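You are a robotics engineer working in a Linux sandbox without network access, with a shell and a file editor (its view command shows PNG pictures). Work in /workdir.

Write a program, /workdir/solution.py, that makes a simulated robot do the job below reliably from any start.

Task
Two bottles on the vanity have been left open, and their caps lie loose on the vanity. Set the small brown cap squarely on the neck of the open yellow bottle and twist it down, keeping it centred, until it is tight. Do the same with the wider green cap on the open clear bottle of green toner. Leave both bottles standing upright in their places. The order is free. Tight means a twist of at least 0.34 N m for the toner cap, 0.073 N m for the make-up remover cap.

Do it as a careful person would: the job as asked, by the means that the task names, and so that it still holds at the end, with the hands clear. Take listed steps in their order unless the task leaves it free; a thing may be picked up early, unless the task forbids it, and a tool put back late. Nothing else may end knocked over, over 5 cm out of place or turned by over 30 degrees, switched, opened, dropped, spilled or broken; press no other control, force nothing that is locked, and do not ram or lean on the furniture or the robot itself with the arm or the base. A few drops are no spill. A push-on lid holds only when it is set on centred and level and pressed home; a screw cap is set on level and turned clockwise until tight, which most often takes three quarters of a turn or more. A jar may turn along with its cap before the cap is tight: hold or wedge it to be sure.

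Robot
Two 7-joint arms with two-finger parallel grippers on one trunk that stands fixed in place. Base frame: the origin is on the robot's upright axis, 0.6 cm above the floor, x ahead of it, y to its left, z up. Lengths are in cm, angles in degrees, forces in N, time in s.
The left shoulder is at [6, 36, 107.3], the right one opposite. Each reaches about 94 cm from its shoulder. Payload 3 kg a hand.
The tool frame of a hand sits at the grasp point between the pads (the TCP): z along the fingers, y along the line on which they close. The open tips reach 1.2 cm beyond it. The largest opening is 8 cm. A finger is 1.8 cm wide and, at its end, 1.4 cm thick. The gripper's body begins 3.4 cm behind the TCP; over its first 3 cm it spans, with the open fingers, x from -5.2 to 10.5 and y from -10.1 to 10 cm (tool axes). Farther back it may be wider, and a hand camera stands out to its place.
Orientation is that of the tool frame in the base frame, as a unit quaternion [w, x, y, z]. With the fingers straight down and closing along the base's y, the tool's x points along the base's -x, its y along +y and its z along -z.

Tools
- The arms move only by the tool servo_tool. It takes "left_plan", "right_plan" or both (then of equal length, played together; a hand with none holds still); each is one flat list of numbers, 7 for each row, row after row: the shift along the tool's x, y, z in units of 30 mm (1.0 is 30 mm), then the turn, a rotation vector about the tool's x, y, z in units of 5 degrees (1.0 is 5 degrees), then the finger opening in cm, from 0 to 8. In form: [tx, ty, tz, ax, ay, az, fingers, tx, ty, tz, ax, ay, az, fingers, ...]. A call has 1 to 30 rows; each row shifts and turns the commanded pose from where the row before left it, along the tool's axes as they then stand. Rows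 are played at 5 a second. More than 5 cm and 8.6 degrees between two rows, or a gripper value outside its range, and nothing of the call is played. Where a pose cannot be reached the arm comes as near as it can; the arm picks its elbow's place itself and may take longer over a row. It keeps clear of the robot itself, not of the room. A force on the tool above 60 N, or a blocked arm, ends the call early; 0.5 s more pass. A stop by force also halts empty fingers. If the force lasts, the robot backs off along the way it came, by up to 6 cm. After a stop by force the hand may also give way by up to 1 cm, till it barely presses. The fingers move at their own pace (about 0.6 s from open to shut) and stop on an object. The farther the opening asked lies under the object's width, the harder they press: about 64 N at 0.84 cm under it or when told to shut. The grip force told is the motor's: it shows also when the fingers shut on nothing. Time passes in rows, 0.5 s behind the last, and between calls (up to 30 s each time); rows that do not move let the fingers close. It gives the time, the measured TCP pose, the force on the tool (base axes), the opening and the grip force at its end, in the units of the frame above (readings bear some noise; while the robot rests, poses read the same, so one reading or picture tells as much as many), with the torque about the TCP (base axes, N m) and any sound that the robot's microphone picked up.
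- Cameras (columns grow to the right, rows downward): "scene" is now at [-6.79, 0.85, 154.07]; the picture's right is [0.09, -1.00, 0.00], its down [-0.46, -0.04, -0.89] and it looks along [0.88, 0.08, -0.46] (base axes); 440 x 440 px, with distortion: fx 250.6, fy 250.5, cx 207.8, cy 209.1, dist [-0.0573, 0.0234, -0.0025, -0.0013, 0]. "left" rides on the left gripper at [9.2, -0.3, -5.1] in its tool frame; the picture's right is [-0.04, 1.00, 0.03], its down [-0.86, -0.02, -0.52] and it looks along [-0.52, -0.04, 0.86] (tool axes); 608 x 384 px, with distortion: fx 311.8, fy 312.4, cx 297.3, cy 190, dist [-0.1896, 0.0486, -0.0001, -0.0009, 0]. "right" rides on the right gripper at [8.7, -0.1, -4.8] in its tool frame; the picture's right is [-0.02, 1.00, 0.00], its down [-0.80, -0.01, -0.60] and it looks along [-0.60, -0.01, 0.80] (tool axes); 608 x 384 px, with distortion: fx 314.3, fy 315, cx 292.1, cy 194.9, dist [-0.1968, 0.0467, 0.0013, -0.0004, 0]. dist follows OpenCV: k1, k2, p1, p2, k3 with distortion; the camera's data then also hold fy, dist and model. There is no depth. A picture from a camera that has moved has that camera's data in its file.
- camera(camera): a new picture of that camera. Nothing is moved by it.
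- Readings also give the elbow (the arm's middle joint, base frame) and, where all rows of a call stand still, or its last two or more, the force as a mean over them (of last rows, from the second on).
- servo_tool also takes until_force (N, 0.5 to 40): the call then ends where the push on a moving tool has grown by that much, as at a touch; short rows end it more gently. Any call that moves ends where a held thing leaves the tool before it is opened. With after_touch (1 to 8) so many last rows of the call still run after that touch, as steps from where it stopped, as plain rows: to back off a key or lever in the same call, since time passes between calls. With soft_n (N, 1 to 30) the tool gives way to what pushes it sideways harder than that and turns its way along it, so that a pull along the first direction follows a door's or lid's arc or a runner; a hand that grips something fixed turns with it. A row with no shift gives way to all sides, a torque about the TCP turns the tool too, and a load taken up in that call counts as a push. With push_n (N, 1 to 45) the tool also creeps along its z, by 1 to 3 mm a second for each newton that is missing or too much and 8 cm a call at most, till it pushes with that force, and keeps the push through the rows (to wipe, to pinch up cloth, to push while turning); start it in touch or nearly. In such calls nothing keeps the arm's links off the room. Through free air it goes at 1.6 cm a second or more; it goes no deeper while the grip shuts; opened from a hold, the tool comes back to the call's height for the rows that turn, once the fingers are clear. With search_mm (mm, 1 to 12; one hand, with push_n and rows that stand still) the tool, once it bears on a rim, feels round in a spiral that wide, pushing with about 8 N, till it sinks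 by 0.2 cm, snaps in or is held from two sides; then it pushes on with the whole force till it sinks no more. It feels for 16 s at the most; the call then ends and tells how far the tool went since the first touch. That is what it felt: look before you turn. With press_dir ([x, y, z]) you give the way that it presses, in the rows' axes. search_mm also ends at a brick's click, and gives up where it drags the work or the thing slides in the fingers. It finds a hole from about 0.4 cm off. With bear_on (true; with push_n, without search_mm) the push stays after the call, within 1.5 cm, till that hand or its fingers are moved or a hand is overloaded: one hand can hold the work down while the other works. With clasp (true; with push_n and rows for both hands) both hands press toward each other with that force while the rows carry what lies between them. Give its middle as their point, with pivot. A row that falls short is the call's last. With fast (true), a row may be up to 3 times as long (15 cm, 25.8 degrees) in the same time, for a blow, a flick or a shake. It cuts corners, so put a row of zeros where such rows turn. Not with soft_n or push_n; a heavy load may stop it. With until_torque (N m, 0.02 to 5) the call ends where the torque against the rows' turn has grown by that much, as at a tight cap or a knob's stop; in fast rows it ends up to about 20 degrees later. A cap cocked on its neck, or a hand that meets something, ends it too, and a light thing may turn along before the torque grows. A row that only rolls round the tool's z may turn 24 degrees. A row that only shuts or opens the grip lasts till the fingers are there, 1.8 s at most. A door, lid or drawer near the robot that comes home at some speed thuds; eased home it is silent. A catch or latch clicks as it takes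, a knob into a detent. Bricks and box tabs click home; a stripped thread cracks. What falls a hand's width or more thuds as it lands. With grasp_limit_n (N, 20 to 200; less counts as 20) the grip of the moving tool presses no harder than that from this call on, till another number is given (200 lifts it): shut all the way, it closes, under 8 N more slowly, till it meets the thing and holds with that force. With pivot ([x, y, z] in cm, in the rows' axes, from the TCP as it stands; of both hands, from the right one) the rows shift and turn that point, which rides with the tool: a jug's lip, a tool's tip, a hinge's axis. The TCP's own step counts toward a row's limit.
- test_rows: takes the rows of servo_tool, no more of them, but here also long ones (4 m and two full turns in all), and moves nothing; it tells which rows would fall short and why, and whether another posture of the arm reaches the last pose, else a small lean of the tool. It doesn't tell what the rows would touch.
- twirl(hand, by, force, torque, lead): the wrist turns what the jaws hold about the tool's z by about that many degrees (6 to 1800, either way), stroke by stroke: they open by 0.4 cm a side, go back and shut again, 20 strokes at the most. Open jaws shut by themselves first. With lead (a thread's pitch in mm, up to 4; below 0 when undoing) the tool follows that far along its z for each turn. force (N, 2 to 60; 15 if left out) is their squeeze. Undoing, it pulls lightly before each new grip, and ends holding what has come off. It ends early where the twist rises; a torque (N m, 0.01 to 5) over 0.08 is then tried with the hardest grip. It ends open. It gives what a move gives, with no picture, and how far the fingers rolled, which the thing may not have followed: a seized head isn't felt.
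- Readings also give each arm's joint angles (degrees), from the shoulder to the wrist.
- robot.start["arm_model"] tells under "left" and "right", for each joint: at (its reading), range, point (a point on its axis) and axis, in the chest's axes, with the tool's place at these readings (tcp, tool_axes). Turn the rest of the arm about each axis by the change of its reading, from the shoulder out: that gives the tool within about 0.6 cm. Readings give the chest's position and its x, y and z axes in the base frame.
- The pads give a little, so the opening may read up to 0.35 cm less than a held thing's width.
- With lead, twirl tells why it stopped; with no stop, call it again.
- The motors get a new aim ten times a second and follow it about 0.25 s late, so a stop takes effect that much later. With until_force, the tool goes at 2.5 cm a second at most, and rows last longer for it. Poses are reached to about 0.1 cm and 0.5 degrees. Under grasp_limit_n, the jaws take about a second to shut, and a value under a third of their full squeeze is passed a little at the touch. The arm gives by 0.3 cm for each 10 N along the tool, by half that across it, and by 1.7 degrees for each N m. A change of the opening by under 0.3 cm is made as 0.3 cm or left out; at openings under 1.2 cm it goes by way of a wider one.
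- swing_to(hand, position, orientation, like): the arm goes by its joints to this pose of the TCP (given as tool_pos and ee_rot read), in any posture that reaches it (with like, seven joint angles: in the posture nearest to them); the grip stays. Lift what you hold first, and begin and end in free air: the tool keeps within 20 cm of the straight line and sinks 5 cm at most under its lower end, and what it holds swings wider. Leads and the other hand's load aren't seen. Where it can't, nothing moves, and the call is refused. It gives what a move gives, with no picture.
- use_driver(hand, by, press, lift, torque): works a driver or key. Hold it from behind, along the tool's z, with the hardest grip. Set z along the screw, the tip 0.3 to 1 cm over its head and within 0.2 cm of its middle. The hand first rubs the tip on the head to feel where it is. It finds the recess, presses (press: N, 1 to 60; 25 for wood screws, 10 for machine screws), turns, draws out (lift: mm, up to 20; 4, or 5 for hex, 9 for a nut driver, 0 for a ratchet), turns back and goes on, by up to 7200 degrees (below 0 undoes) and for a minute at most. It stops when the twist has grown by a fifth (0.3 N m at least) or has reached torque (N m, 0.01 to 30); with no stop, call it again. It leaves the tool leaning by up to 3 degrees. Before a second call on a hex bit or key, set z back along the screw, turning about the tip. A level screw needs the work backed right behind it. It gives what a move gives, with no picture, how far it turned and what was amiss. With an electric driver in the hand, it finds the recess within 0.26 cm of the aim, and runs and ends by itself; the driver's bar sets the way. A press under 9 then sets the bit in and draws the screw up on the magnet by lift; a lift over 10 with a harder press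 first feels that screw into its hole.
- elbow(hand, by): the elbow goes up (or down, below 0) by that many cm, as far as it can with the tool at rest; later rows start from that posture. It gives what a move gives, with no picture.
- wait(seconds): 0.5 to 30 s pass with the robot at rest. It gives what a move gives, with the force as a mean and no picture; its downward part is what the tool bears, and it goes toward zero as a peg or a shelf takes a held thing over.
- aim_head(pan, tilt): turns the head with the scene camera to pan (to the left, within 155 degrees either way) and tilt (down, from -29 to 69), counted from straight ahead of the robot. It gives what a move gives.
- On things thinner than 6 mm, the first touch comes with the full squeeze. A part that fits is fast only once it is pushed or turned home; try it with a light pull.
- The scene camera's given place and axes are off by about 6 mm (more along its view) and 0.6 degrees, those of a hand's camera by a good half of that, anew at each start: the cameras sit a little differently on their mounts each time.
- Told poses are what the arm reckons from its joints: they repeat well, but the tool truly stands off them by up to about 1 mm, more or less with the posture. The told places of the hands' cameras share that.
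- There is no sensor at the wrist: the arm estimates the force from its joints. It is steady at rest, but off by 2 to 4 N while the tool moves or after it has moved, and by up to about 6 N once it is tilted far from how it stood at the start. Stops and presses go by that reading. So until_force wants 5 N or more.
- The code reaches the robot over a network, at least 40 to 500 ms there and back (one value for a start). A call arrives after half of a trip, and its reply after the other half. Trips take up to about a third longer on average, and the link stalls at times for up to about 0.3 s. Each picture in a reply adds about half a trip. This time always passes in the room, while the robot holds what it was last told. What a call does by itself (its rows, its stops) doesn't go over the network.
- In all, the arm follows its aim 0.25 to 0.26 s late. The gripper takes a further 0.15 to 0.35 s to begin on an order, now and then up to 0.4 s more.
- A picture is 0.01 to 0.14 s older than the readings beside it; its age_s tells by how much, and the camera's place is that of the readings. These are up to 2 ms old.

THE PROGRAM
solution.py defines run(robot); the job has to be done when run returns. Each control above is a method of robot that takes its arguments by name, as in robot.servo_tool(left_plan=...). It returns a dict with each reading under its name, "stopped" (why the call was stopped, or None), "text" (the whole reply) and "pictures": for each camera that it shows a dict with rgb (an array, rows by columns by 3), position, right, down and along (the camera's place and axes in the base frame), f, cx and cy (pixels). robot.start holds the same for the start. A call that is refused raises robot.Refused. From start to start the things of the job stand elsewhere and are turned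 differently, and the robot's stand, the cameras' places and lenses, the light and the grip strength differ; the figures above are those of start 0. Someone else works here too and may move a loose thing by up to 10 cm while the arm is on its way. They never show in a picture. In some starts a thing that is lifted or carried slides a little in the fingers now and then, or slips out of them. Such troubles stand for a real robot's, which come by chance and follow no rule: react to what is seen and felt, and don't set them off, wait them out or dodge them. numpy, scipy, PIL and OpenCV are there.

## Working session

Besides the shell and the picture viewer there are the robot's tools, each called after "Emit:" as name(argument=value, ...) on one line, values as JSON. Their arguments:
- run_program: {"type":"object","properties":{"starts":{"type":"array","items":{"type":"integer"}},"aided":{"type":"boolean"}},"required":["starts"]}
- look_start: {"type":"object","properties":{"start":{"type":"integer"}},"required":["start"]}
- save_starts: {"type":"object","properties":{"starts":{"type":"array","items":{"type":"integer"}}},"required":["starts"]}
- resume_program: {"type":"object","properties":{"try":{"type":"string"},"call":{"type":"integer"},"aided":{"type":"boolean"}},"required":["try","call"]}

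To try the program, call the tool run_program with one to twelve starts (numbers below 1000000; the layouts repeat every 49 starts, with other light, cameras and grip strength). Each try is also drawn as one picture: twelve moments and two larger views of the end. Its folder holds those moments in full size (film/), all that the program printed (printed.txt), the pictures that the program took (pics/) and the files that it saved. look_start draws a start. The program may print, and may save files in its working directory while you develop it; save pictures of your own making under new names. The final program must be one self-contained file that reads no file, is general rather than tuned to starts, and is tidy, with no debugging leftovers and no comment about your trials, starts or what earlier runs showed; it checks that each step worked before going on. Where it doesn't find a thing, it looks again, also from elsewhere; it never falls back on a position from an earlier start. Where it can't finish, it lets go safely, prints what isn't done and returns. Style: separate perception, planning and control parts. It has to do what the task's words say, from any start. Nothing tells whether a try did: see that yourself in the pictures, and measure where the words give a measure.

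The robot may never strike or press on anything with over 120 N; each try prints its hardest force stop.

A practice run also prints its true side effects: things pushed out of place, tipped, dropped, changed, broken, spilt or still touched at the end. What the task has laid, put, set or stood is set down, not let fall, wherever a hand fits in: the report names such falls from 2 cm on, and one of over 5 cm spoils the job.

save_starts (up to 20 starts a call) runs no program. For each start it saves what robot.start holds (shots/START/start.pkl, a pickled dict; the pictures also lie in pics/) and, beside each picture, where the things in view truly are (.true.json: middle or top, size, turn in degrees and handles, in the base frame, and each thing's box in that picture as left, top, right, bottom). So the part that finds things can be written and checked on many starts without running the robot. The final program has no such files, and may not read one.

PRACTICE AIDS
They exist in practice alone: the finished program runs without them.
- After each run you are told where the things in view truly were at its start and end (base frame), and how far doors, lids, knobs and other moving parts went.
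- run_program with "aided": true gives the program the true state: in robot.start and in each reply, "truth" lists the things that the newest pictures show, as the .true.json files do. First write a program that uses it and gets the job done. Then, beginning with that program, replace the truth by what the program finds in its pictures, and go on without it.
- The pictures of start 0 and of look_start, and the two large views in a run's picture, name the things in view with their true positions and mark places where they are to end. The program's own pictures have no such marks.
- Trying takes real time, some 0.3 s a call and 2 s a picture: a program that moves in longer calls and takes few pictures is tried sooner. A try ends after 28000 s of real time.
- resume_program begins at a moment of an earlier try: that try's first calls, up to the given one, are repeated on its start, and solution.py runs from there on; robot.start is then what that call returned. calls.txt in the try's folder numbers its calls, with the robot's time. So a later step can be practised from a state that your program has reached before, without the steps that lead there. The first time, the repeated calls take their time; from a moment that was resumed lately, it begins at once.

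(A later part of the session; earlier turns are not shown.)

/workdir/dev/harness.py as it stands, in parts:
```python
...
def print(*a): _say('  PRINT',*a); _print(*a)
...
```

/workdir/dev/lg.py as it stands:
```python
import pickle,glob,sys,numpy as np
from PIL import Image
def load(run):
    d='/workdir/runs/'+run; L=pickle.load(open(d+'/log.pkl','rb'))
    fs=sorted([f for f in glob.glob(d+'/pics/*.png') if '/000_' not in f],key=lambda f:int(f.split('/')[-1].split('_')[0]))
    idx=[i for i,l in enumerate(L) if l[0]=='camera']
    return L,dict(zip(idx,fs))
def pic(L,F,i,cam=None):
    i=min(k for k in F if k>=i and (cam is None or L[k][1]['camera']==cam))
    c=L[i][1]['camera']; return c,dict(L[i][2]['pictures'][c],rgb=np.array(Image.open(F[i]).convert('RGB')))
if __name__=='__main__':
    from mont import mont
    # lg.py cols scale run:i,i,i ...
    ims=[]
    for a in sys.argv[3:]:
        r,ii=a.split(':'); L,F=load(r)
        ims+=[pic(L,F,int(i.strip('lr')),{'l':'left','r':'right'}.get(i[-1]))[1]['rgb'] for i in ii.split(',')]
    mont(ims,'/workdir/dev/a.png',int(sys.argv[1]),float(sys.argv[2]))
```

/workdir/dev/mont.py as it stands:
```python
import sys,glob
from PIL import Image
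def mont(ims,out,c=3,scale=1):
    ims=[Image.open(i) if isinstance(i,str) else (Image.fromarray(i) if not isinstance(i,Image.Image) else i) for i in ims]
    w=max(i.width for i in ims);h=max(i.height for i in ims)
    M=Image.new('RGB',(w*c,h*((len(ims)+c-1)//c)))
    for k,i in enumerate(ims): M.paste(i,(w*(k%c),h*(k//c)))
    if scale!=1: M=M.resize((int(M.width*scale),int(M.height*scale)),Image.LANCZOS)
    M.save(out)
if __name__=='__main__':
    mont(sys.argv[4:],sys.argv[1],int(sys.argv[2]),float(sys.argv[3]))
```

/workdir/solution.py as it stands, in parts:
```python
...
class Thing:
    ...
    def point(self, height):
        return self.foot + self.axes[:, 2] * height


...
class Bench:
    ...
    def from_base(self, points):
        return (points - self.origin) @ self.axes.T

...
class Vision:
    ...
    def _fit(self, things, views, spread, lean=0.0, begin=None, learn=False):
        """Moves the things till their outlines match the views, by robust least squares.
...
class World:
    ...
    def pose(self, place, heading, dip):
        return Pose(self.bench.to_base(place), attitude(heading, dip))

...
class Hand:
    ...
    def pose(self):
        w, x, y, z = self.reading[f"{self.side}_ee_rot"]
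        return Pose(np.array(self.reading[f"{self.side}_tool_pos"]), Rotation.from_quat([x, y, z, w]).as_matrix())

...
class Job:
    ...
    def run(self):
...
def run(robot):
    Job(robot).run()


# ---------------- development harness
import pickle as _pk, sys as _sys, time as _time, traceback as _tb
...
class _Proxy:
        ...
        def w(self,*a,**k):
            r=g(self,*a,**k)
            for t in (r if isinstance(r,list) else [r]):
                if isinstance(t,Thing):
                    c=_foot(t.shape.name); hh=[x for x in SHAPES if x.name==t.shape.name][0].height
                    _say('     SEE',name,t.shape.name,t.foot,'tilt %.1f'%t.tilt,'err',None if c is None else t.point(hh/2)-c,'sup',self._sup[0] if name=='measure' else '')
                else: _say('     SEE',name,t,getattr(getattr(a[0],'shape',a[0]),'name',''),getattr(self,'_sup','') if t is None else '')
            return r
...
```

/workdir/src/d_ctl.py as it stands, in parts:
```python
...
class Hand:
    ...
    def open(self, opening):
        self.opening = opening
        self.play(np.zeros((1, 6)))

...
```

```bash
cd /workdir; python3 - <<'E'
import pickle
L=pickle.load(open('runs/015_start84/log.pkl','rb')); last=None
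for i,(k,kw,r) in enumerate(L):
    if k!='camera': continue
    T=sorted((tuple(t['centre']),t['yaw']) for t in r['truth'] if t['name']=='tweezers')
    if T and T!=last: print(i,T); last=T
E
awk '$1+0>=196 && $1+0<=262 {f=1} $1+0>262{f=0} f' runs/015_start84/trace.txt | cut -c1-125 | grep -v SEE
```

```text
5 [((65.5, -10.7, 85.9), -161.0), ((66.9, -7.4, 85.9), -163.0)]
84 [((66.9, -7.4, 85.9), -163.0)]
89 [((65.5, -10.7, 85.9), -161.0), ((66.9, -7.4, 85.9), -163.0)]
104 [((66.9, -7.4, 85.9), -163.0)]
137 [((65.5, -10.7, 85.9), -161.0)]
162 [((65.5, -10.7, 85.9), -161.0), ((66.9, -7.4, 85.9), -163.0)]
181 [((66.9, -7.4, 85.9), -163.0)]
187 [((65.5, -10.7, 85.9), -161.0), ((66.9, -7.4, 85.9), -163.0)]
244 [((65.5, -10.8, 85.9), -160.0), ((67.1, -8.7, 86.0), -157.0)]
333 [((67.1, -8.7, 86.0), -157.0)]
338 [((65.5, -10.8, 85.9), -160.0), ((67.1, -8.7, 86.0), -157.0)]
353 [((67.1, -8.7, 86.0), -157.0)]
392 [((65.5, -10.8, 85.9), -160.0), ((67.1, -8.7, 86.0), -157.0)]
401 [((65.5, -10.8, 85.9), -160.0)]
409 [((65.5, -10.8, 85.9), -160.0), ((67.1, -8.7, 86.0), -157.0)]
199 292.1 bring/take_bottle L [73.64  2.91 95.56] F [-3.6  0.5  3.1] g 5.5   
204 297.0 bring/take_bottle L [75.96 -0.49 95.5 ] F [-4.4  0.9  2.1] g 5.5 {'until_force': 9}  
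205 297.8 bring/take_bottle L [75.87 -0.44 95.52] F [-3.5  0.1  1.4] g 5.5   
207 300.9 bring/take_bottle L [75.87 -0.39 95.48] F [-3.6 -0.4  1.3] g 4.21 {'grasp_limit_n': 40}  
210 304.2 bring/carry L [75.87 -0.53 97.81] F [-3.8 -0.8 -0.9] g 4.02   
     TRUE make-up remover bottle [75.9, -0.6, 93.4] 35.0 0
213 307.2 bring/set_down L [75.87 -0.56 97.46] F [-4.1 -1.3  2.7] g 4.02 {'until_force': 6}  STOP the force on the tool chang
214 308.8 bring/set_down L [75.87 -0.56 97.46] F [-3.9 -1.2  2.4] g 4.02 {'until_force': 6}  STOP the force on the tool chang
215 309.9 set_down/release_bottle L [75.87 -0.56 97.45] F [-4.1 -0.8  2.3] g 5.54   
216 312.4 set_down/release_bottle L [72.07  5.35 97.78] F [-2.3 -0.1  1.6] g 5.54   
     TRUE make-up remover bottle [75.9, -0.7, 93.0] 35.0 0
225 319.0 bring/take_bottle L [73.59  2.76 95.47] F [-4.4  0.   3.2] g 5.54   
230 324.0 bring/take_bottle L [75.78 -0.71 95.43] F [-3.9  0.5  2.1] g 5.54 {'until_force': 9}  
231 324.8 bring/take_bottle L [75.79 -0.66 95.52] F [-3.   0.8  1.6] g 5.54   
233 327.8 bring/take_bottle L [75.79 -0.66 95.49] F [-2.7  0.9  2.3] g 4.21 {'grasp_limit_n': 40}  
236 330.2 bring/carry L [75.79 -0.67 97.87] F [-2.6 -0.2 -1.6] g 4.17   
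     TRUE make-up remover bottle [75.9, -0.7, 95.4] 39.0 1
239 333.3 bring/carry L [71.66 -0.25 97.91] F [-1.4 -0.3 -0.3] g 4.17   
     TRUE make-up remover bottle [71.7, -0.3, 95.3] 31.0 2
242 337.0 bring/carry L [67.66  0.15 97.99] F [-1.2  0.8  4.5] g 3.67   
     TRUE make-up remover bottle [67.4, 0.9, 93.1] 28.0 3
     TRUE make-up remover cap [61.0, -19.7, 86.6] -97.0 0
245 339.6 bring/set_down L [67.68  0.11 97.99] F [-2.   0.3  2.6] g 3.67 {'until_force': 6}  STOP the force on the tool chang
246 340.8 set_down/release_bottle L [67.68  0.11 97.97] F [-2.5  0.6  1.5] g 5.54   
247 343.2 set_down/release_bottle L [64.71  6.47 98.24] F [-2.5 -1.1  1.1] g 5.54   
     TRUE make-up remover bottle [67.7, 0.8, 93.0] 28.0 0
256 349.8 bring/take_bottle L [65.89  4.43 95.57] F [-3.   1.2  1.9] g 5.54   
261 354.8 bring/take_bottle L [67.62  0.75 95.51] F [-3.8  1.6  2.1] g 5.54 {'until_force': 9}  
262 355.6 bring/take_bottle L [67.63  0.83 95.58] F [-4.   0.6  1.1] g 5.54   
```

```bash
cd /workdir; awk '$1+0>=163 && $1+0<=196 {f=1} $1+0>196{f=0} f' runs/015_start84/trace.txt | cut -c1-110 | grep -v SEE | tail -14; echo; awk '$1+0>=262 {f=1} f' runs/015_start84/trace.txt | grep -E "carry|remover bottle|SLIDE" | cut -c1-90 | head -40; cd dev; python3 lg.py 2 1.2 015_start84:187r,251r,241l,244l
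```

```text
165 256.8 take_bottle/face_bottle L [ 75.43   4.67 115.18] F [-3.3 -0.8  1.8] g 5.46   
166 260.0 take_bottle/face_bottle L [75.54  4.87 95.84] F [-2.3 -1.   1.7] g 5.46   
171 264.0 bring/take_bottle L [77.18  2.28 95.5 ] F [-3.1 -0.1  2.6] g 5.46   
176 268.8 bring/take_bottle L [79.47 -0.84 95.43] F [-3.   0.8  1.8] g 5.46 {'until_force': 9}  
177 269.6 bring/take_bottle L [79.43 -0.97 95.51] F [-2.5  0.9  1.4] g 5.46   
179 272.4 bring/take_bottle L [79.5  -0.96 95.44] F [-2.8  0.   1.4] g 4.21 {'grasp_limit_n': 40}  
182 275.0 bring/carry L [79.54 -0.89 97.94] F [-1.8 -0.4 -1.8] g 4.21   
     TRUE make-up remover bottle [79.6, -0.9, 95.5] 37.0 1
185 278.5 bring/carry L [75.36 -0.6  98.06] F [-2.  -0.6  4.6] g 3.78   
     TRUE make-up remover bottle [75.6, -0.6, 93.1] 34.0 3
188 281.5 bring/set_down L [75.35 -0.61 98.07] F [-1.4 -0.3  2.7] g 3.78 {'until_force': 6}  STOP the force on
189 282.9 set_down/release_bottle L [75.37 -0.53 98.05] F [-2.5 -0.9  2.8] g 5.5   
190 285.2 set_down/release_bottle L [71.71  5.44 98.28] F [-2.8 -1.1  0.7] g 5.5   
     TRUE make-up remover bottle [76.0, -0.5, 93.0] 34.0 0

267 361.5 bring/carry L [67.6   0.82 97.82] F [-3.6 -0.3 -1.3] g 3.94   
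     TRUE make-up remover bottle [67.6, 0.8, 93.2] 31.0 1
     TRUE make-up remover bottle [67.5, 0.7, 93.0] 31.0 0
292 385.4 bring/carry L [67.36  0.75 97.83] F [-3.1 -0.3 -1.7] g 4.21   
     TRUE make-up remover bottle [67.4, 0.8, 95.3] 31.0 1
295 388.2 bring/carry L [63.44  1.11 97.92] F [-2.5 -0.1 -1.3] g 4.17   
     TRUE make-up remover bottle [63.4, 1.1, 95.4] 30.0 0
298 391.1 bring/carry L [59.45  1.48 97.85] F [-1.   0.1 -0.5] g 4.17   
     TRUE make-up remover bottle [59.5, 1.5, 95.3] 31.0 1
301 393.5 bring/carry L [57.52  1.45 97.87] F [-2.1  0.7 -0.5] g 4.17   
     TRUE make-up remover bottle [57.5, 1.5, 95.3] 31.0 1
     TRUE make-up remover bottle [57.5, 1.4, 92.8] 31.0 0
384 537.5 bring/carry L [57.37  1.42 97.82] F [-2.7 -0.7 -1. ] g 4.17   
     TRUE make-up remover bottle [57.4, 1.4, 95.3] 31.0 1
387 540.0 bring/carry L [59.43  1.14 97.9 ] F [-4.   1.1  0.1] g 4.17   
     TRUE make-up remover bottle [59.5, 1.1, 95.3] 31.0 0
390 542.8 bring/carry L [63.4   0.74 97.78] F [-3.8  0.   0.1] g 4.17   
     TRUE make-up remover bottle [63.5, 0.8, 95.3] 31.0 0
393 545.8 bring/carry L [67.42  0.35 97.78] F [-3.  -0.4 -0.9] g 4.17   
     TRUE make-up remover bottle [67.4, 0.4, 95.2] 31.0 0
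396 548.9 bring/carry L [71.39 -0.1  97.84] F [-5.1  0.6  0.2] g 4.17   
     TRUE make-up remover bottle [71.4, -0.1, 95.2] 33.0 0
399 551.9 bring/carry L [75.53 -0.48 97.79] F [-4.   0.1  0. ] g 4.17   
     TRUE make-up remover bottle [75.5, -0.5, 95.2] 40.0 0
402 554.7 bring/carry L [79.45 -0.92 97.88] F [-3.1  0.5 -1.1] g 4.17   
     TRUE make-up remover bottle [79.4, -0.9, 95.3] 43.0 1
     TRUE make-up remover bottle [79.5, -1.0, 93.0] 43.0 0
430 591.6 bring/carry L [ 53.72 -29.79  99.31] F [-4.   1.  -0.3] g 4.17   
433 594.6 bring/carry L [ 54.54 -25.42  99.2 ] F [-3.9 -0.8 -0.7] g 4.17   
436 597.8 bring/carry L [ 55.26 -21.12  99.35] F [-3.3 -0.3  1. ] g 4.17   
439 600.8 bring/carry L [ 56.05 -16.86  99.23] F [-1.9 -0.4  0.9] g 4.17   
442 603.8 bring/carry L [ 56.7  -12.6   99.29] F [-3.8 -0.6  1.3] g 4.17   
445 606.9 bring/carry L [57.4  -8.34 99.22] F [-2.7 -0.5  0. ] g 4.17   
448 609.9 bring/carry L [58.24 -4.05 99.23] F [-3.8  0.1  0.7] g 4.17   
451 612.9 bring/carry L [58.89  0.24 99.27] F [-3.5 -0.4  0.7] g 4.17   
     SLIDE 0.30000000000000004
454 615.7 bring/carry L [62.58 -0.21 99.28] F [-3.4 -0.6  0.2] g 4.17   
     SLIDE 0.30000000000000004
457 618.5 bring/carry L [66.24 -0.53 99.27] F [-3.5  0.7  0.7] g 4.17   
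     SLIDE 0.30000000000000004
```

View /workdir/dev/a.png

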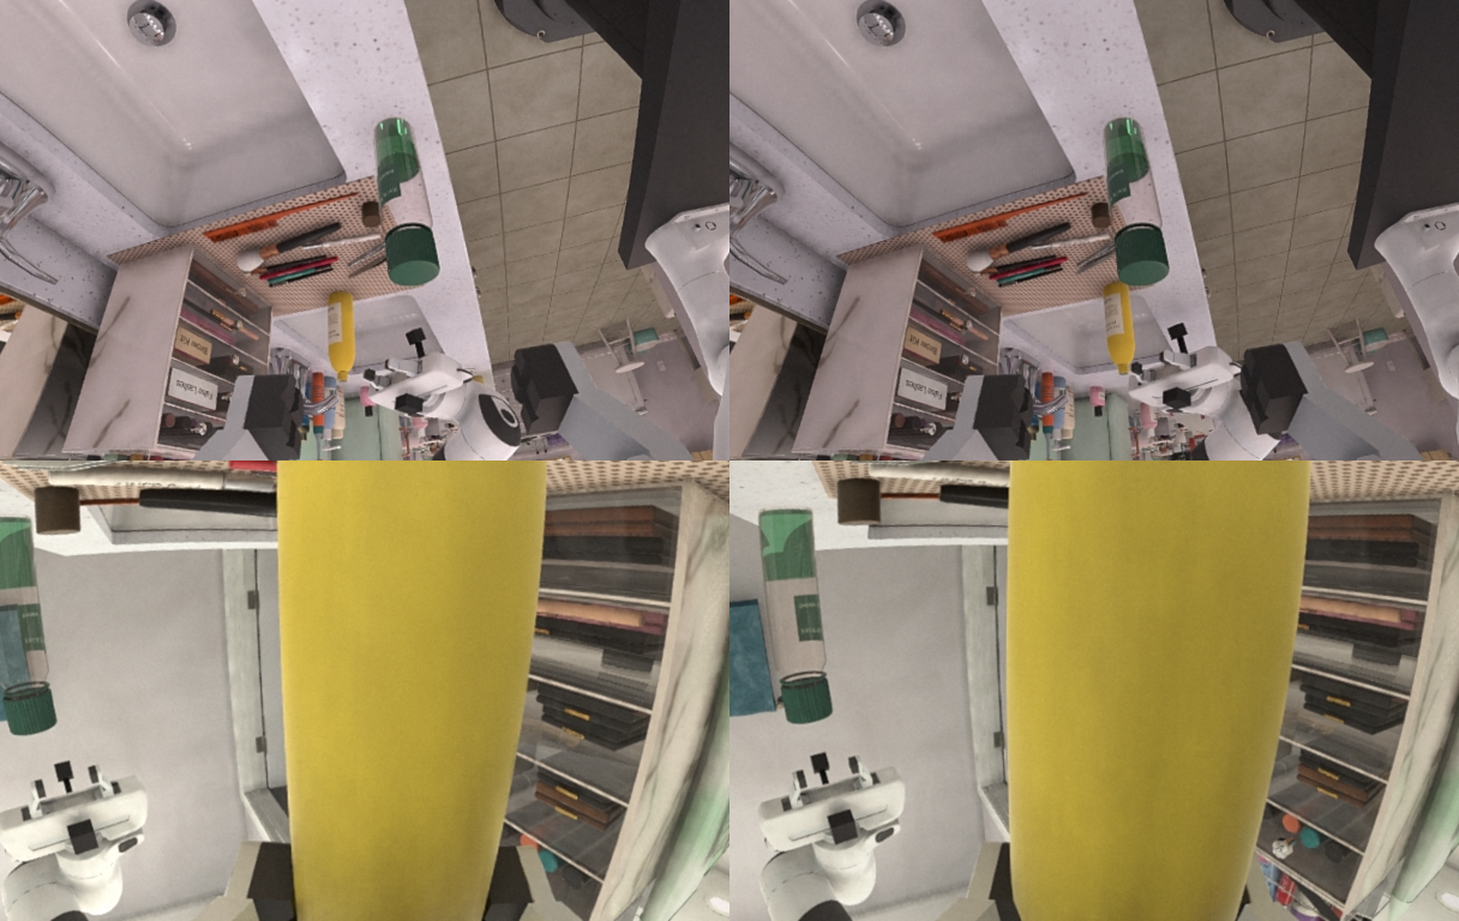

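```bash
cd /workdir/dev; python3 - <<'E'
from lg import *
from mont import mont
L,F=load('015_start84'); last={}
for i,(k,kw,r) in enumerate(L):
    if k!='camera' or not 170<i<262: continue
    T={t['name']+(str(t['centre'][0]>66.2) if t['name']=='tweezers' else ''):(t['centre'],t.get('yaw')) for t in r['truth'] if t['centre'][2]<90 and 'arm' not in t['name']}
    print(i,kw['camera'],len(T),[n for n in T if 'cap' in n or 'twe' in n],{n:(last.get(n),v) for n,v in T.items() if n in last and last[n]!=v}); last.update(T)
ids=[i for i in F if L[i][1]['camera']=='right' and 170<i<262]; print(ids)
P=[pic(L,F,i)[1]['rgb'][130:290,100:360] for i in ids]
mont([P[0],P[-3],P[-2],np.clip(abs(P[0].astype(int)-P[-3])*4,0,255).astype(np.uint8),np.clip(abs(P[-2].astype(int)-P[-3])*4,0,255).astype(np.uint8)],'a.png',3,2.1)
E
```

```text
173 left 7 ['tweezersTrue', 'tweezersFalse'] {}
175 right 7 ['tweezersTrue', 'tweezersFalse'] {}
181 left 6 ['tweezersTrue'] {}
184 left 6 ['tweezersTrue'] {}
187 left 7 ['tweezersTrue', 'tweezersFalse'] {}
192 left 7 ['tweezersTrue', 'tweezersFalse'] {'eye pencil': (([77.5, -11.5, 85.8], 177.0), ([67.5, -15.8, 85.9], -15.0))}
194 right 7 ['tweezersTrue', 'tweezersFalse'] {}
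196 left 7 ['tweezersTrue', 'tweezersFalse'] {}
198 right 7 ['tweezersTrue', 'tweezersFalse'] {}
201 left 7 ['tweezersTrue', 'tweezersFalse'] {}
203 right 7 ['tweezersTrue', 'tweezersFalse'] {}
209 left 7 ['tweezersTrue', 'tweezersFalse'] {'eye pencil': (([67.5, -15.8, 85.9], -15.0), ([77.5, -11.5, 85.8], 177.0))}
212 left 7 ['tweezersTrue', 'tweezersFalse'] {}
218 left 7 ['tweezersTrue', 'tweezersFalse'] {'eye pencil': (([77.5, -11.5, 85.8], 177.0), ([67.5, -15.8, 85.9], -15.0))}
220 right 7 ['tweezersTrue', 'tweezersFalse'] {}
222 left 7 ['tweezersTrue', 'tweezersFalse'] {}
224 right 7 ['tweezersTrue', 'tweezersFalse'] {}
227 left 7 ['tweezersTrue', 'tweezersFalse'] {}
229 right 7 ['tweezersTrue', 'tweezersFalse'] {}
235 left 7 ['tweezersTrue', 'tweezersFalse'] {'eye pencil': (([67.5, -15.8, 85.9], -15.0), ([77.5, -11.5, 85.8], 177.0))}
238 left 7 ['tweezersTrue', 'tweezersFalse'] {}
241 left 8 ['tweezersTrue', 'tweezersFalse'] {'eye pencil': (([77.5, -11.5, 85.8], 177.0), ([67.5, -15.8, 85.9], -15.0))}
244 left 9 ['tweezersTrue', 'tweezersFalse', 'make-up remover cap'] {'tweezersTrue': (([66.9, -7.4, 85.9], -163.0), ([67.1, -8.7, 86.0], -157.0)), 'tweezersFalse': (([65.5, -10.7, 85.9], -161.0), ([65.5, -10.8, 85.9], -160.0))}
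249 left 9 ['tweezersTrue', 'tweezersFalse', 'make-up remover cap'] {}
251 right 9 ['tweezersTrue', 'tweezersFalse', 'make-up remover cap'] {}
253 left 9 ['tweezersTrue', 'tweezersFalse', 'make-up remover cap'] {}
255 right 9 ['tweezersTrue', 'tweezersFalse', 'make-up remover cap'] {}
258 left 9 ['tweezersTrue', 'tweezersFalse', 'make-up remover cap'] {}
260 right 9 ['tweezersTrue', 'tweezersFalse', 'make-up remover cap'] {}
[175, 194, 198, 203, 220, 224, 229, 251, 255, 260]
```

View /workdir/dev/a.png

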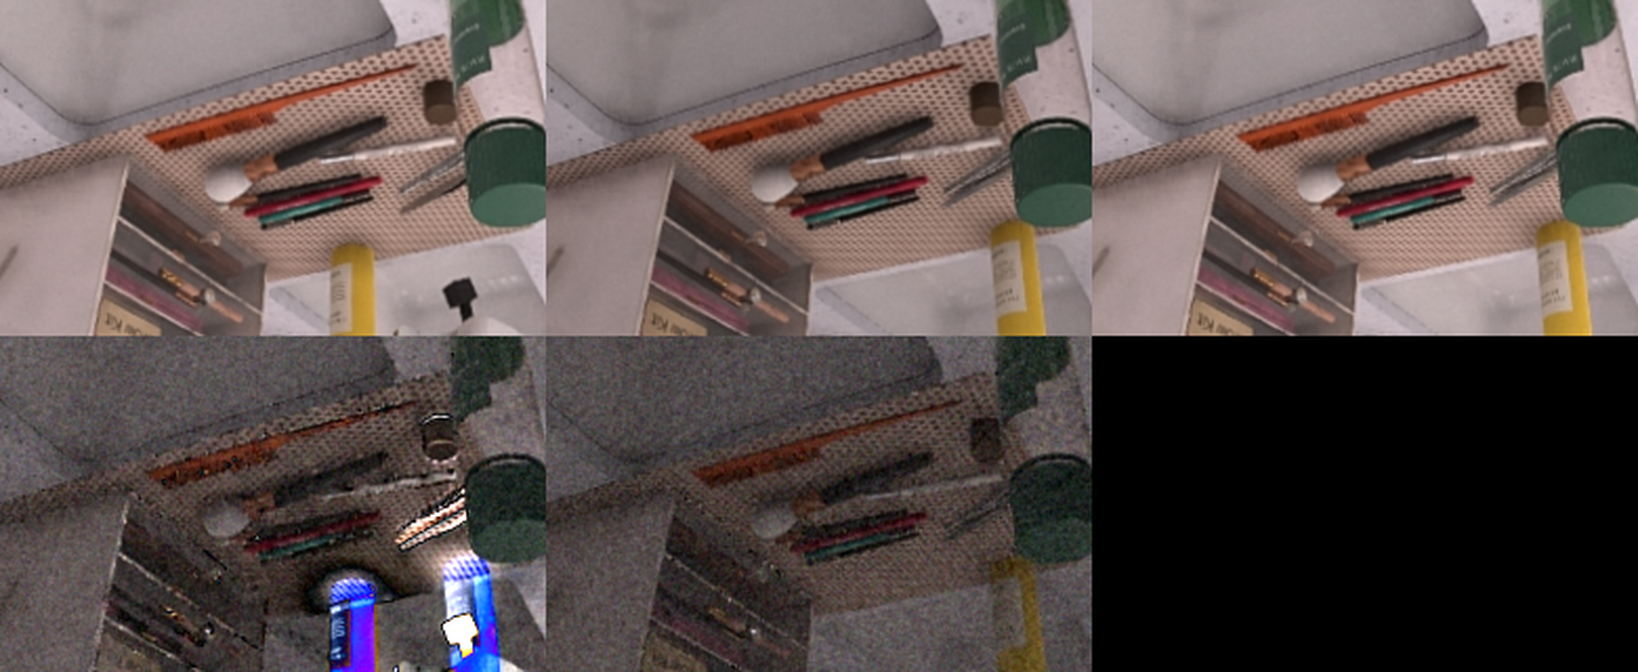

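```bash
cd /workdir/dev; python3 - <<'E'
from lg import *
from mont import mont
L,F=load('015_start84'); S={}
for i,(k,kw,r) in enumerate(L):
    if k in('camera','start'):
        for t in r['truth']:
            if t['name']=='tweezers' or t['name']=='make-up remover cap' and t['centre'][2]<88: S.setdefault((t['name'],tuple(t['centre']),t['yaw'],t['tilt'],tuple(t['size'])),[]).append(i)
for k,v in S.items(): print(k,v[0],v[-1])
print([(t['name'],t['centre'],t.get('size'),t.get('yaw')) for t in L[11][2]['truth'] if t['centre'][2]<90])
ids=[i for i in F if L[i][1]['camera']=='right']
mont([pic(L,F,11)[1]['rgb'],pic(L,F,338)[1]['rgb'],pic(L,F,ids[-1])[1]['rgb']],'a.png',3,.9)
E
```

```text
('make-up remover cap', (60.9, -20.0, 86.6), -97.0, 0, (2.5, 2.5, 2.4)) 0 162
('tweezers', (66.9, -7.4, 85.9), -163.0, 0, (9.0, 0.5, 0.9)) 5 241
('tweezers', (65.5, -10.7, 85.9), -161.0, 0, (9.0, 0.5, 0.9)) 5 241
('tweezers', (67.1, -8.7, 86.0), -157.0, 90, (9.0, 0.5, 0.9)) 244 469
('tweezers', (65.5, -10.8, 85.9), -160.0, 0, (9.0, 0.5, 0.9)) 244 469
('make-up remover cap', (61.0, -19.7, 86.6), -97.0, 0, (2.5, 2.5, 2.4)) 244 341
[('toner cap', [55.7, -10.2, 86.7], [4.0, 4.0, 3.0], -98.0), ('tweezers', [66.9, -7.4, 85.9], [9.0, 0.5, 0.9], -163.0), ('tweezers arm', [67.0, -7.8, 85.9], None, None), ('tweezers', [65.5, -10.7, 85.9], [9.0, 0.5, 0.9], -161.0), ('tweezers arm', [65.7, -11.1, 85.9], None, None), ('make-up remover cap', [60.9, -20.0, 86.6], [2.5, 2.5, 2.4], -97.0), ('eye pencil', [67.5, -15.8, 85.9], [11.1, 0.9, 0.9], -15.0)]
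```

View /workdir/dev/a.png

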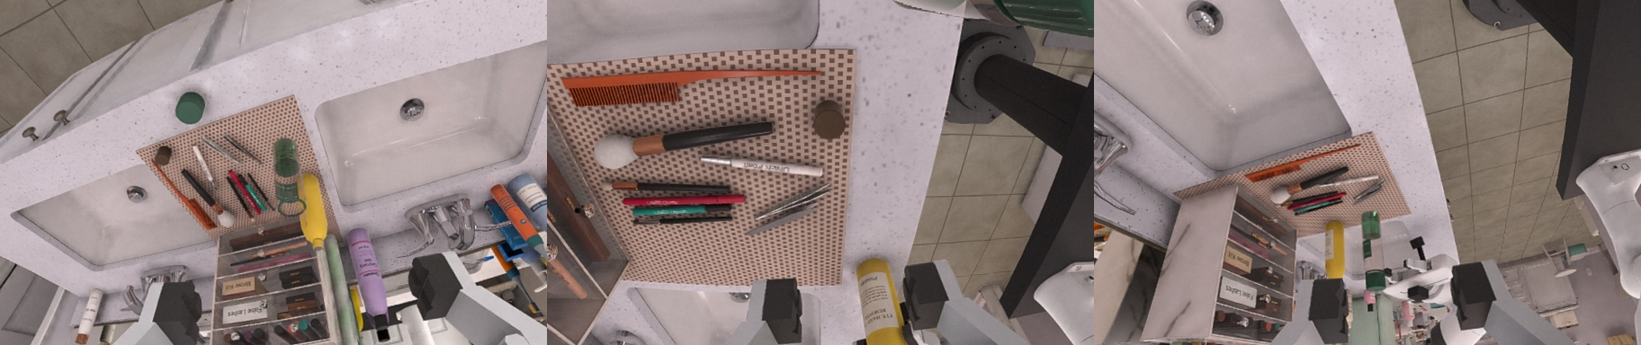

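```bash
cd /workdir/dev; cat > replay.py <<'E'
"""Replays a logged run offline through its own solution.py; hook(ns) may patch it."""
import lg,numpy as np,types,sys
class Done(Exception): pass
class Fake:
    class Refused(Exception): pass
    def __init__(s,run,upto):
        s.L,s.F=lg.load(run); s.start=s.L[0][2]; s.n=0; s.upto=upto
    def __getattr__(s,k):
        def call(**kw):
            s.n+=1
            if s.n>min(s.upto,len(s.L)-1): raise Done
            kk,_,r=s.L[s.n]; assert kk==k,(s.n,k,kk)
            if k=='camera': c,p=lg.pic(s.L,s.F,s.n); r=dict(r,pictures={c:p})
            return r
        return call
def replay(run,upto=10**9,hook=None):
    m=types.ModuleType('sol'); sys.modules['sol']=m; ns=m.__dict__
    exec(open(f'/workdir/runs/{run}/solution.py').read().split('# ---------------- development harness')[0],ns)
    ns['print']=lambda *a:None
    f=Fake(run,upto); ns['fake']=f
    if hook: hook(ns)
    job=ns['job']=ns['Job'](f)
    try: job.run()
    except Done: pass
    return ns
E
cat > t9.py <<'E'
from replay import *
import glob
from multiprocessing import Pool
np.set_printoptions(suppress=True,precision=2,linewidth=200)
def one(run):
    out=[run]
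    def hook(ns):
        V=ns['Vision']; rd=V.rim_drop
        def f(self,cap,view):
            r=rd(self,cap,view); fk=ns['fake']
            t=[t for t in fk.L[fk.n][2]['truth'] if t['name']=={'g':'toner cap','b':'make-up remover cap'}[cap.shape.name[0]]][0]
            ax=ns['job'].right.pose.axes
            s='  %s %d true %s t%d rim %.2f'%(cap.shape.name[0],fk.n,(t['centre']-cap.point(cap.shape.height/2))@ax,t['tilt'],r)
            g=ns['Thing'](cap.shape,cap.foot-[0,0,r])
            for lean in(0,5):
                (c,),sup=self._fit([g],[view],(.7,.7,.7),lean)
                s+=' | %s t%.1f s%.2f'%((c.point(cap.shape.height/2)-cap.point(cap.shape.height/2))@ax,c.tilt,sup[0,0])
            if fk.L[fk.n-2][1].get('push_n') is None: out.append(s)
            return r
        V.rim_drop=f
    ns=replay(run,hook=hook); w=ns['job'].world
    return '\n'.join(out),w.bench.from_base(w.clutter),[w.bench.from_base(h) for h in ns['job'].homes.values()]
runs=[d.split('/')[-1] for d in sorted(glob.glob('/workdir/runs/015_*'))]+['014_start26']
with Pool(2) as p: R=p.map(one,runs)
import cv2
from mont import mont
ims=[]
for (s,c,h),r in zip(R,runs):
    print(s); im=np.full((280,440,3),255,np.uint8); P=lambda q:(int(170-q[1]*8),int(205-q[0]*8))
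    cv2.rectangle(im,P((0,14)),P((30,-14)),(200,170,120))
    for q in c: cv2.circle(im,P(q),2,(0,0,0),-1)
    for q in h: cv2.circle(im,P(q),17,(0,150,0),1)
    cv2.putText(im,r,(290,20),0,.5,(255,0,0)); ims.append(im)
mont(ims[:12],'a.png',4,.9)
E
time OMP_NUM_THREADS=1 python3 t9.py
```

```text
015_start16
  g 104 true [0.06 0.02 2.03] t0 rim 2.07 | [0.11 0.01 1.95] t0.0 s0.70 | [0.11 0.01 1.96] t3.2 s0.72
  b 262 true [ 0.05  0.   -0.09] t0 rim -0.10 | [ 0.58  0.01 -0.57] t0.0 s0.34 | [ 0.6   0.02 -0.59] t2.5 s0.41
015_start20
  g 124 true [ 0.01 -0.03  0.03] t0 rim -0.03 | [ 0.09  0.04 -0.07] t0.0 s0.58 | [ 0.09  0.04 -0.07] t1.0 s0.59
  b 279 true [-0.01 -0.03 -0.06] t0 rim -0.08 | [-0.31  0.04  0.24] t0.0 s0.56 | [-0.35  0.01  0.27] t2.2 s0.48
015_start24
  g 107 true [-0.03  0.02  0.19] t0 rim -0.08 | [ 0.05 -0.05 -0.08] t0.0 s0.80 | [ 0.08 -0.04 -0.1 ] t1.6 s0.80
  b 286 true [-0.02  0.06  0.12] t0 rim -0.10 | [-0.02  0.   -0.05] t0.0 s0.56 | [ 0.15  0.   -0.19] t1.8 s0.53
015_start29
  g 178 true [-0.08  0.01 -0.04] t0 rim -0.05 | [ 0.14 -0.01 -0.16] t0.0 s0.45 | [ 0.16 -0.   -0.19] t1.3 s0.52
  b 349 true [-0.02  0.01 -0.1 ] t1 rim -0.08 | [ 0.06  0.04 -0.09] t0.0 s0.64 | [-0.01  0.03 -0.03] t2.1 s0.66
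015_start3
  g 151 true [ 0.04 -0.06 -0.12] t0 rim -0.00 | [ 0.15  0.01 -0.14] t0.0 s0.55 | [ 0.14  0.01 -0.13] t0.2 s0.56
  b 354 true [-0.08 -0.03 -0.05] t0 rim 0.07 | [0.06 0.07 0.04] t0.0 s0.61 | [0.04 0.07 0.07] t1.2 s0.69
015_start31
  g 107 true [ 0.04 -0.03  0.09] t0 rim 0.07 | [ 0.2  -0.   -0.09] t0.0 s0.52 | [ 0.17  0.   -0.07] t0.4 s0.53
  b 255 true [-0.01 -0.04  0.04] t1 rim 0.05 | [-0.32  0.07  0.39] t0.0 s0.56 | [-1.19  0.06  1.26] t11.7 s0.58
015_start53
  g 121 true [-0.04 -0.03  0.18] t0 rim 0.02 | [ 0.24 -0.01 -0.16] t0.0 s0.50 | [ 0.34 -0.02 -0.27] t4.1 s0.53
  b 300 true [-0.05 -0.    0.06] t0 rim 0.02 | [ 0.55 -0.02 -0.43] t0.0 s0.52 | [ 0.58 -0.02 -0.46] t3.3 s0.50
015_start62
  g 101 true [-0.69 -0.06  1.84] t4 rim 0.72 | [-0.64 -0.08  1.49] t0.0 s0.88 | [-0.63 -0.07  1.49] t3.3 s0.94
  g 155 true [-0.04  0.08  0.32] t0 rim 0.02 | [ 0.06 -0.   -0.02] t0.0 s0.62 | [ 0.08  0.01 -0.04] t1.2 s0.61
  b 324 true [-0.09  0.04  0.24] t0 rim -0.03 | [-0.03 -0.04  0.04] t0.0 s0.78 | [-0.04 -0.04  0.04] t1.5 s0.73
015_start72
  g 103 true [-0.05  0.03  0.24] t0 rim -0.00 | [ 0.29  0.02 -0.26] t0.0 s0.47 | [ 0.27  0.03 -0.24] t1.5 s0.50
  b 250 true [-0.02  0.01  0.16] t1 rim 0.07 | [0.06 0.01 0.06] t0.0 s0.58 | [0.03 0.01 0.09] t2.0 s0.64
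015_start77
  g 126 true [-0.04 -0.04  0.6 ] t0 rim 0.50 | [0.14 0.01 0.41] t0.0 s0.64 | [0.15 0.02 0.41] t1.8 s0.64
  b 271 true [0.   0.02 0.17] t0 rim 0.07 | [0.05 0.07 0.08] t0.0 s0.67 | [0.03 0.08 0.09] t1.0 s0.70
015_start79
  g 127 true [0.   0.02 0.1 ] t0 rim 0.10 | [ 0.18 -0.01 -0.05] t0.0 s0.53 | [ 0.26 -0.02 -0.14] t1.8 s0.52
  b 280 true [ 0.01 -0.03 -0.09] t1 rim -0.05 | [-0.02 -0.01  0.01] t0.0 s0.67 | [-0.03 -0.01  0.02] t0.8 s0.64
015_start84
  g 104 true [ 0.07 -0.01  0.05] t1 rim -0.03 | [ 0.04  0.05 -0.03] t0.0 s0.48 | [ 0.03  0.05 -0.03] t1.5 s0.53
  b 353 true [ 0.09 -0.04  0.1 ] t0 rim 0.05 | [ 0.17  0.08 -0.05] t0.0 s0.53 | [ 0.23  0.07 -0.1 ] t4.0 s0.53
014_start26
  g 141 true [-0.03 -0.02  0.05] t0 rim 0.02 | [ 0.05 -0.   -0.01] t0.0 s0.42 | [ 0.09  0.   -0.06] t1.5 s0.42
  b 289 true [-0.03 -0.01  0.04] t1 rim -0.00 | [ 0.14  0.01 -0.09] t0.0 s0.44 | [ 0.19  0.01 -0.14] t1.4 s0.42
real	1m5.497s
user	2m3.918s
sys	0m1.453s
```

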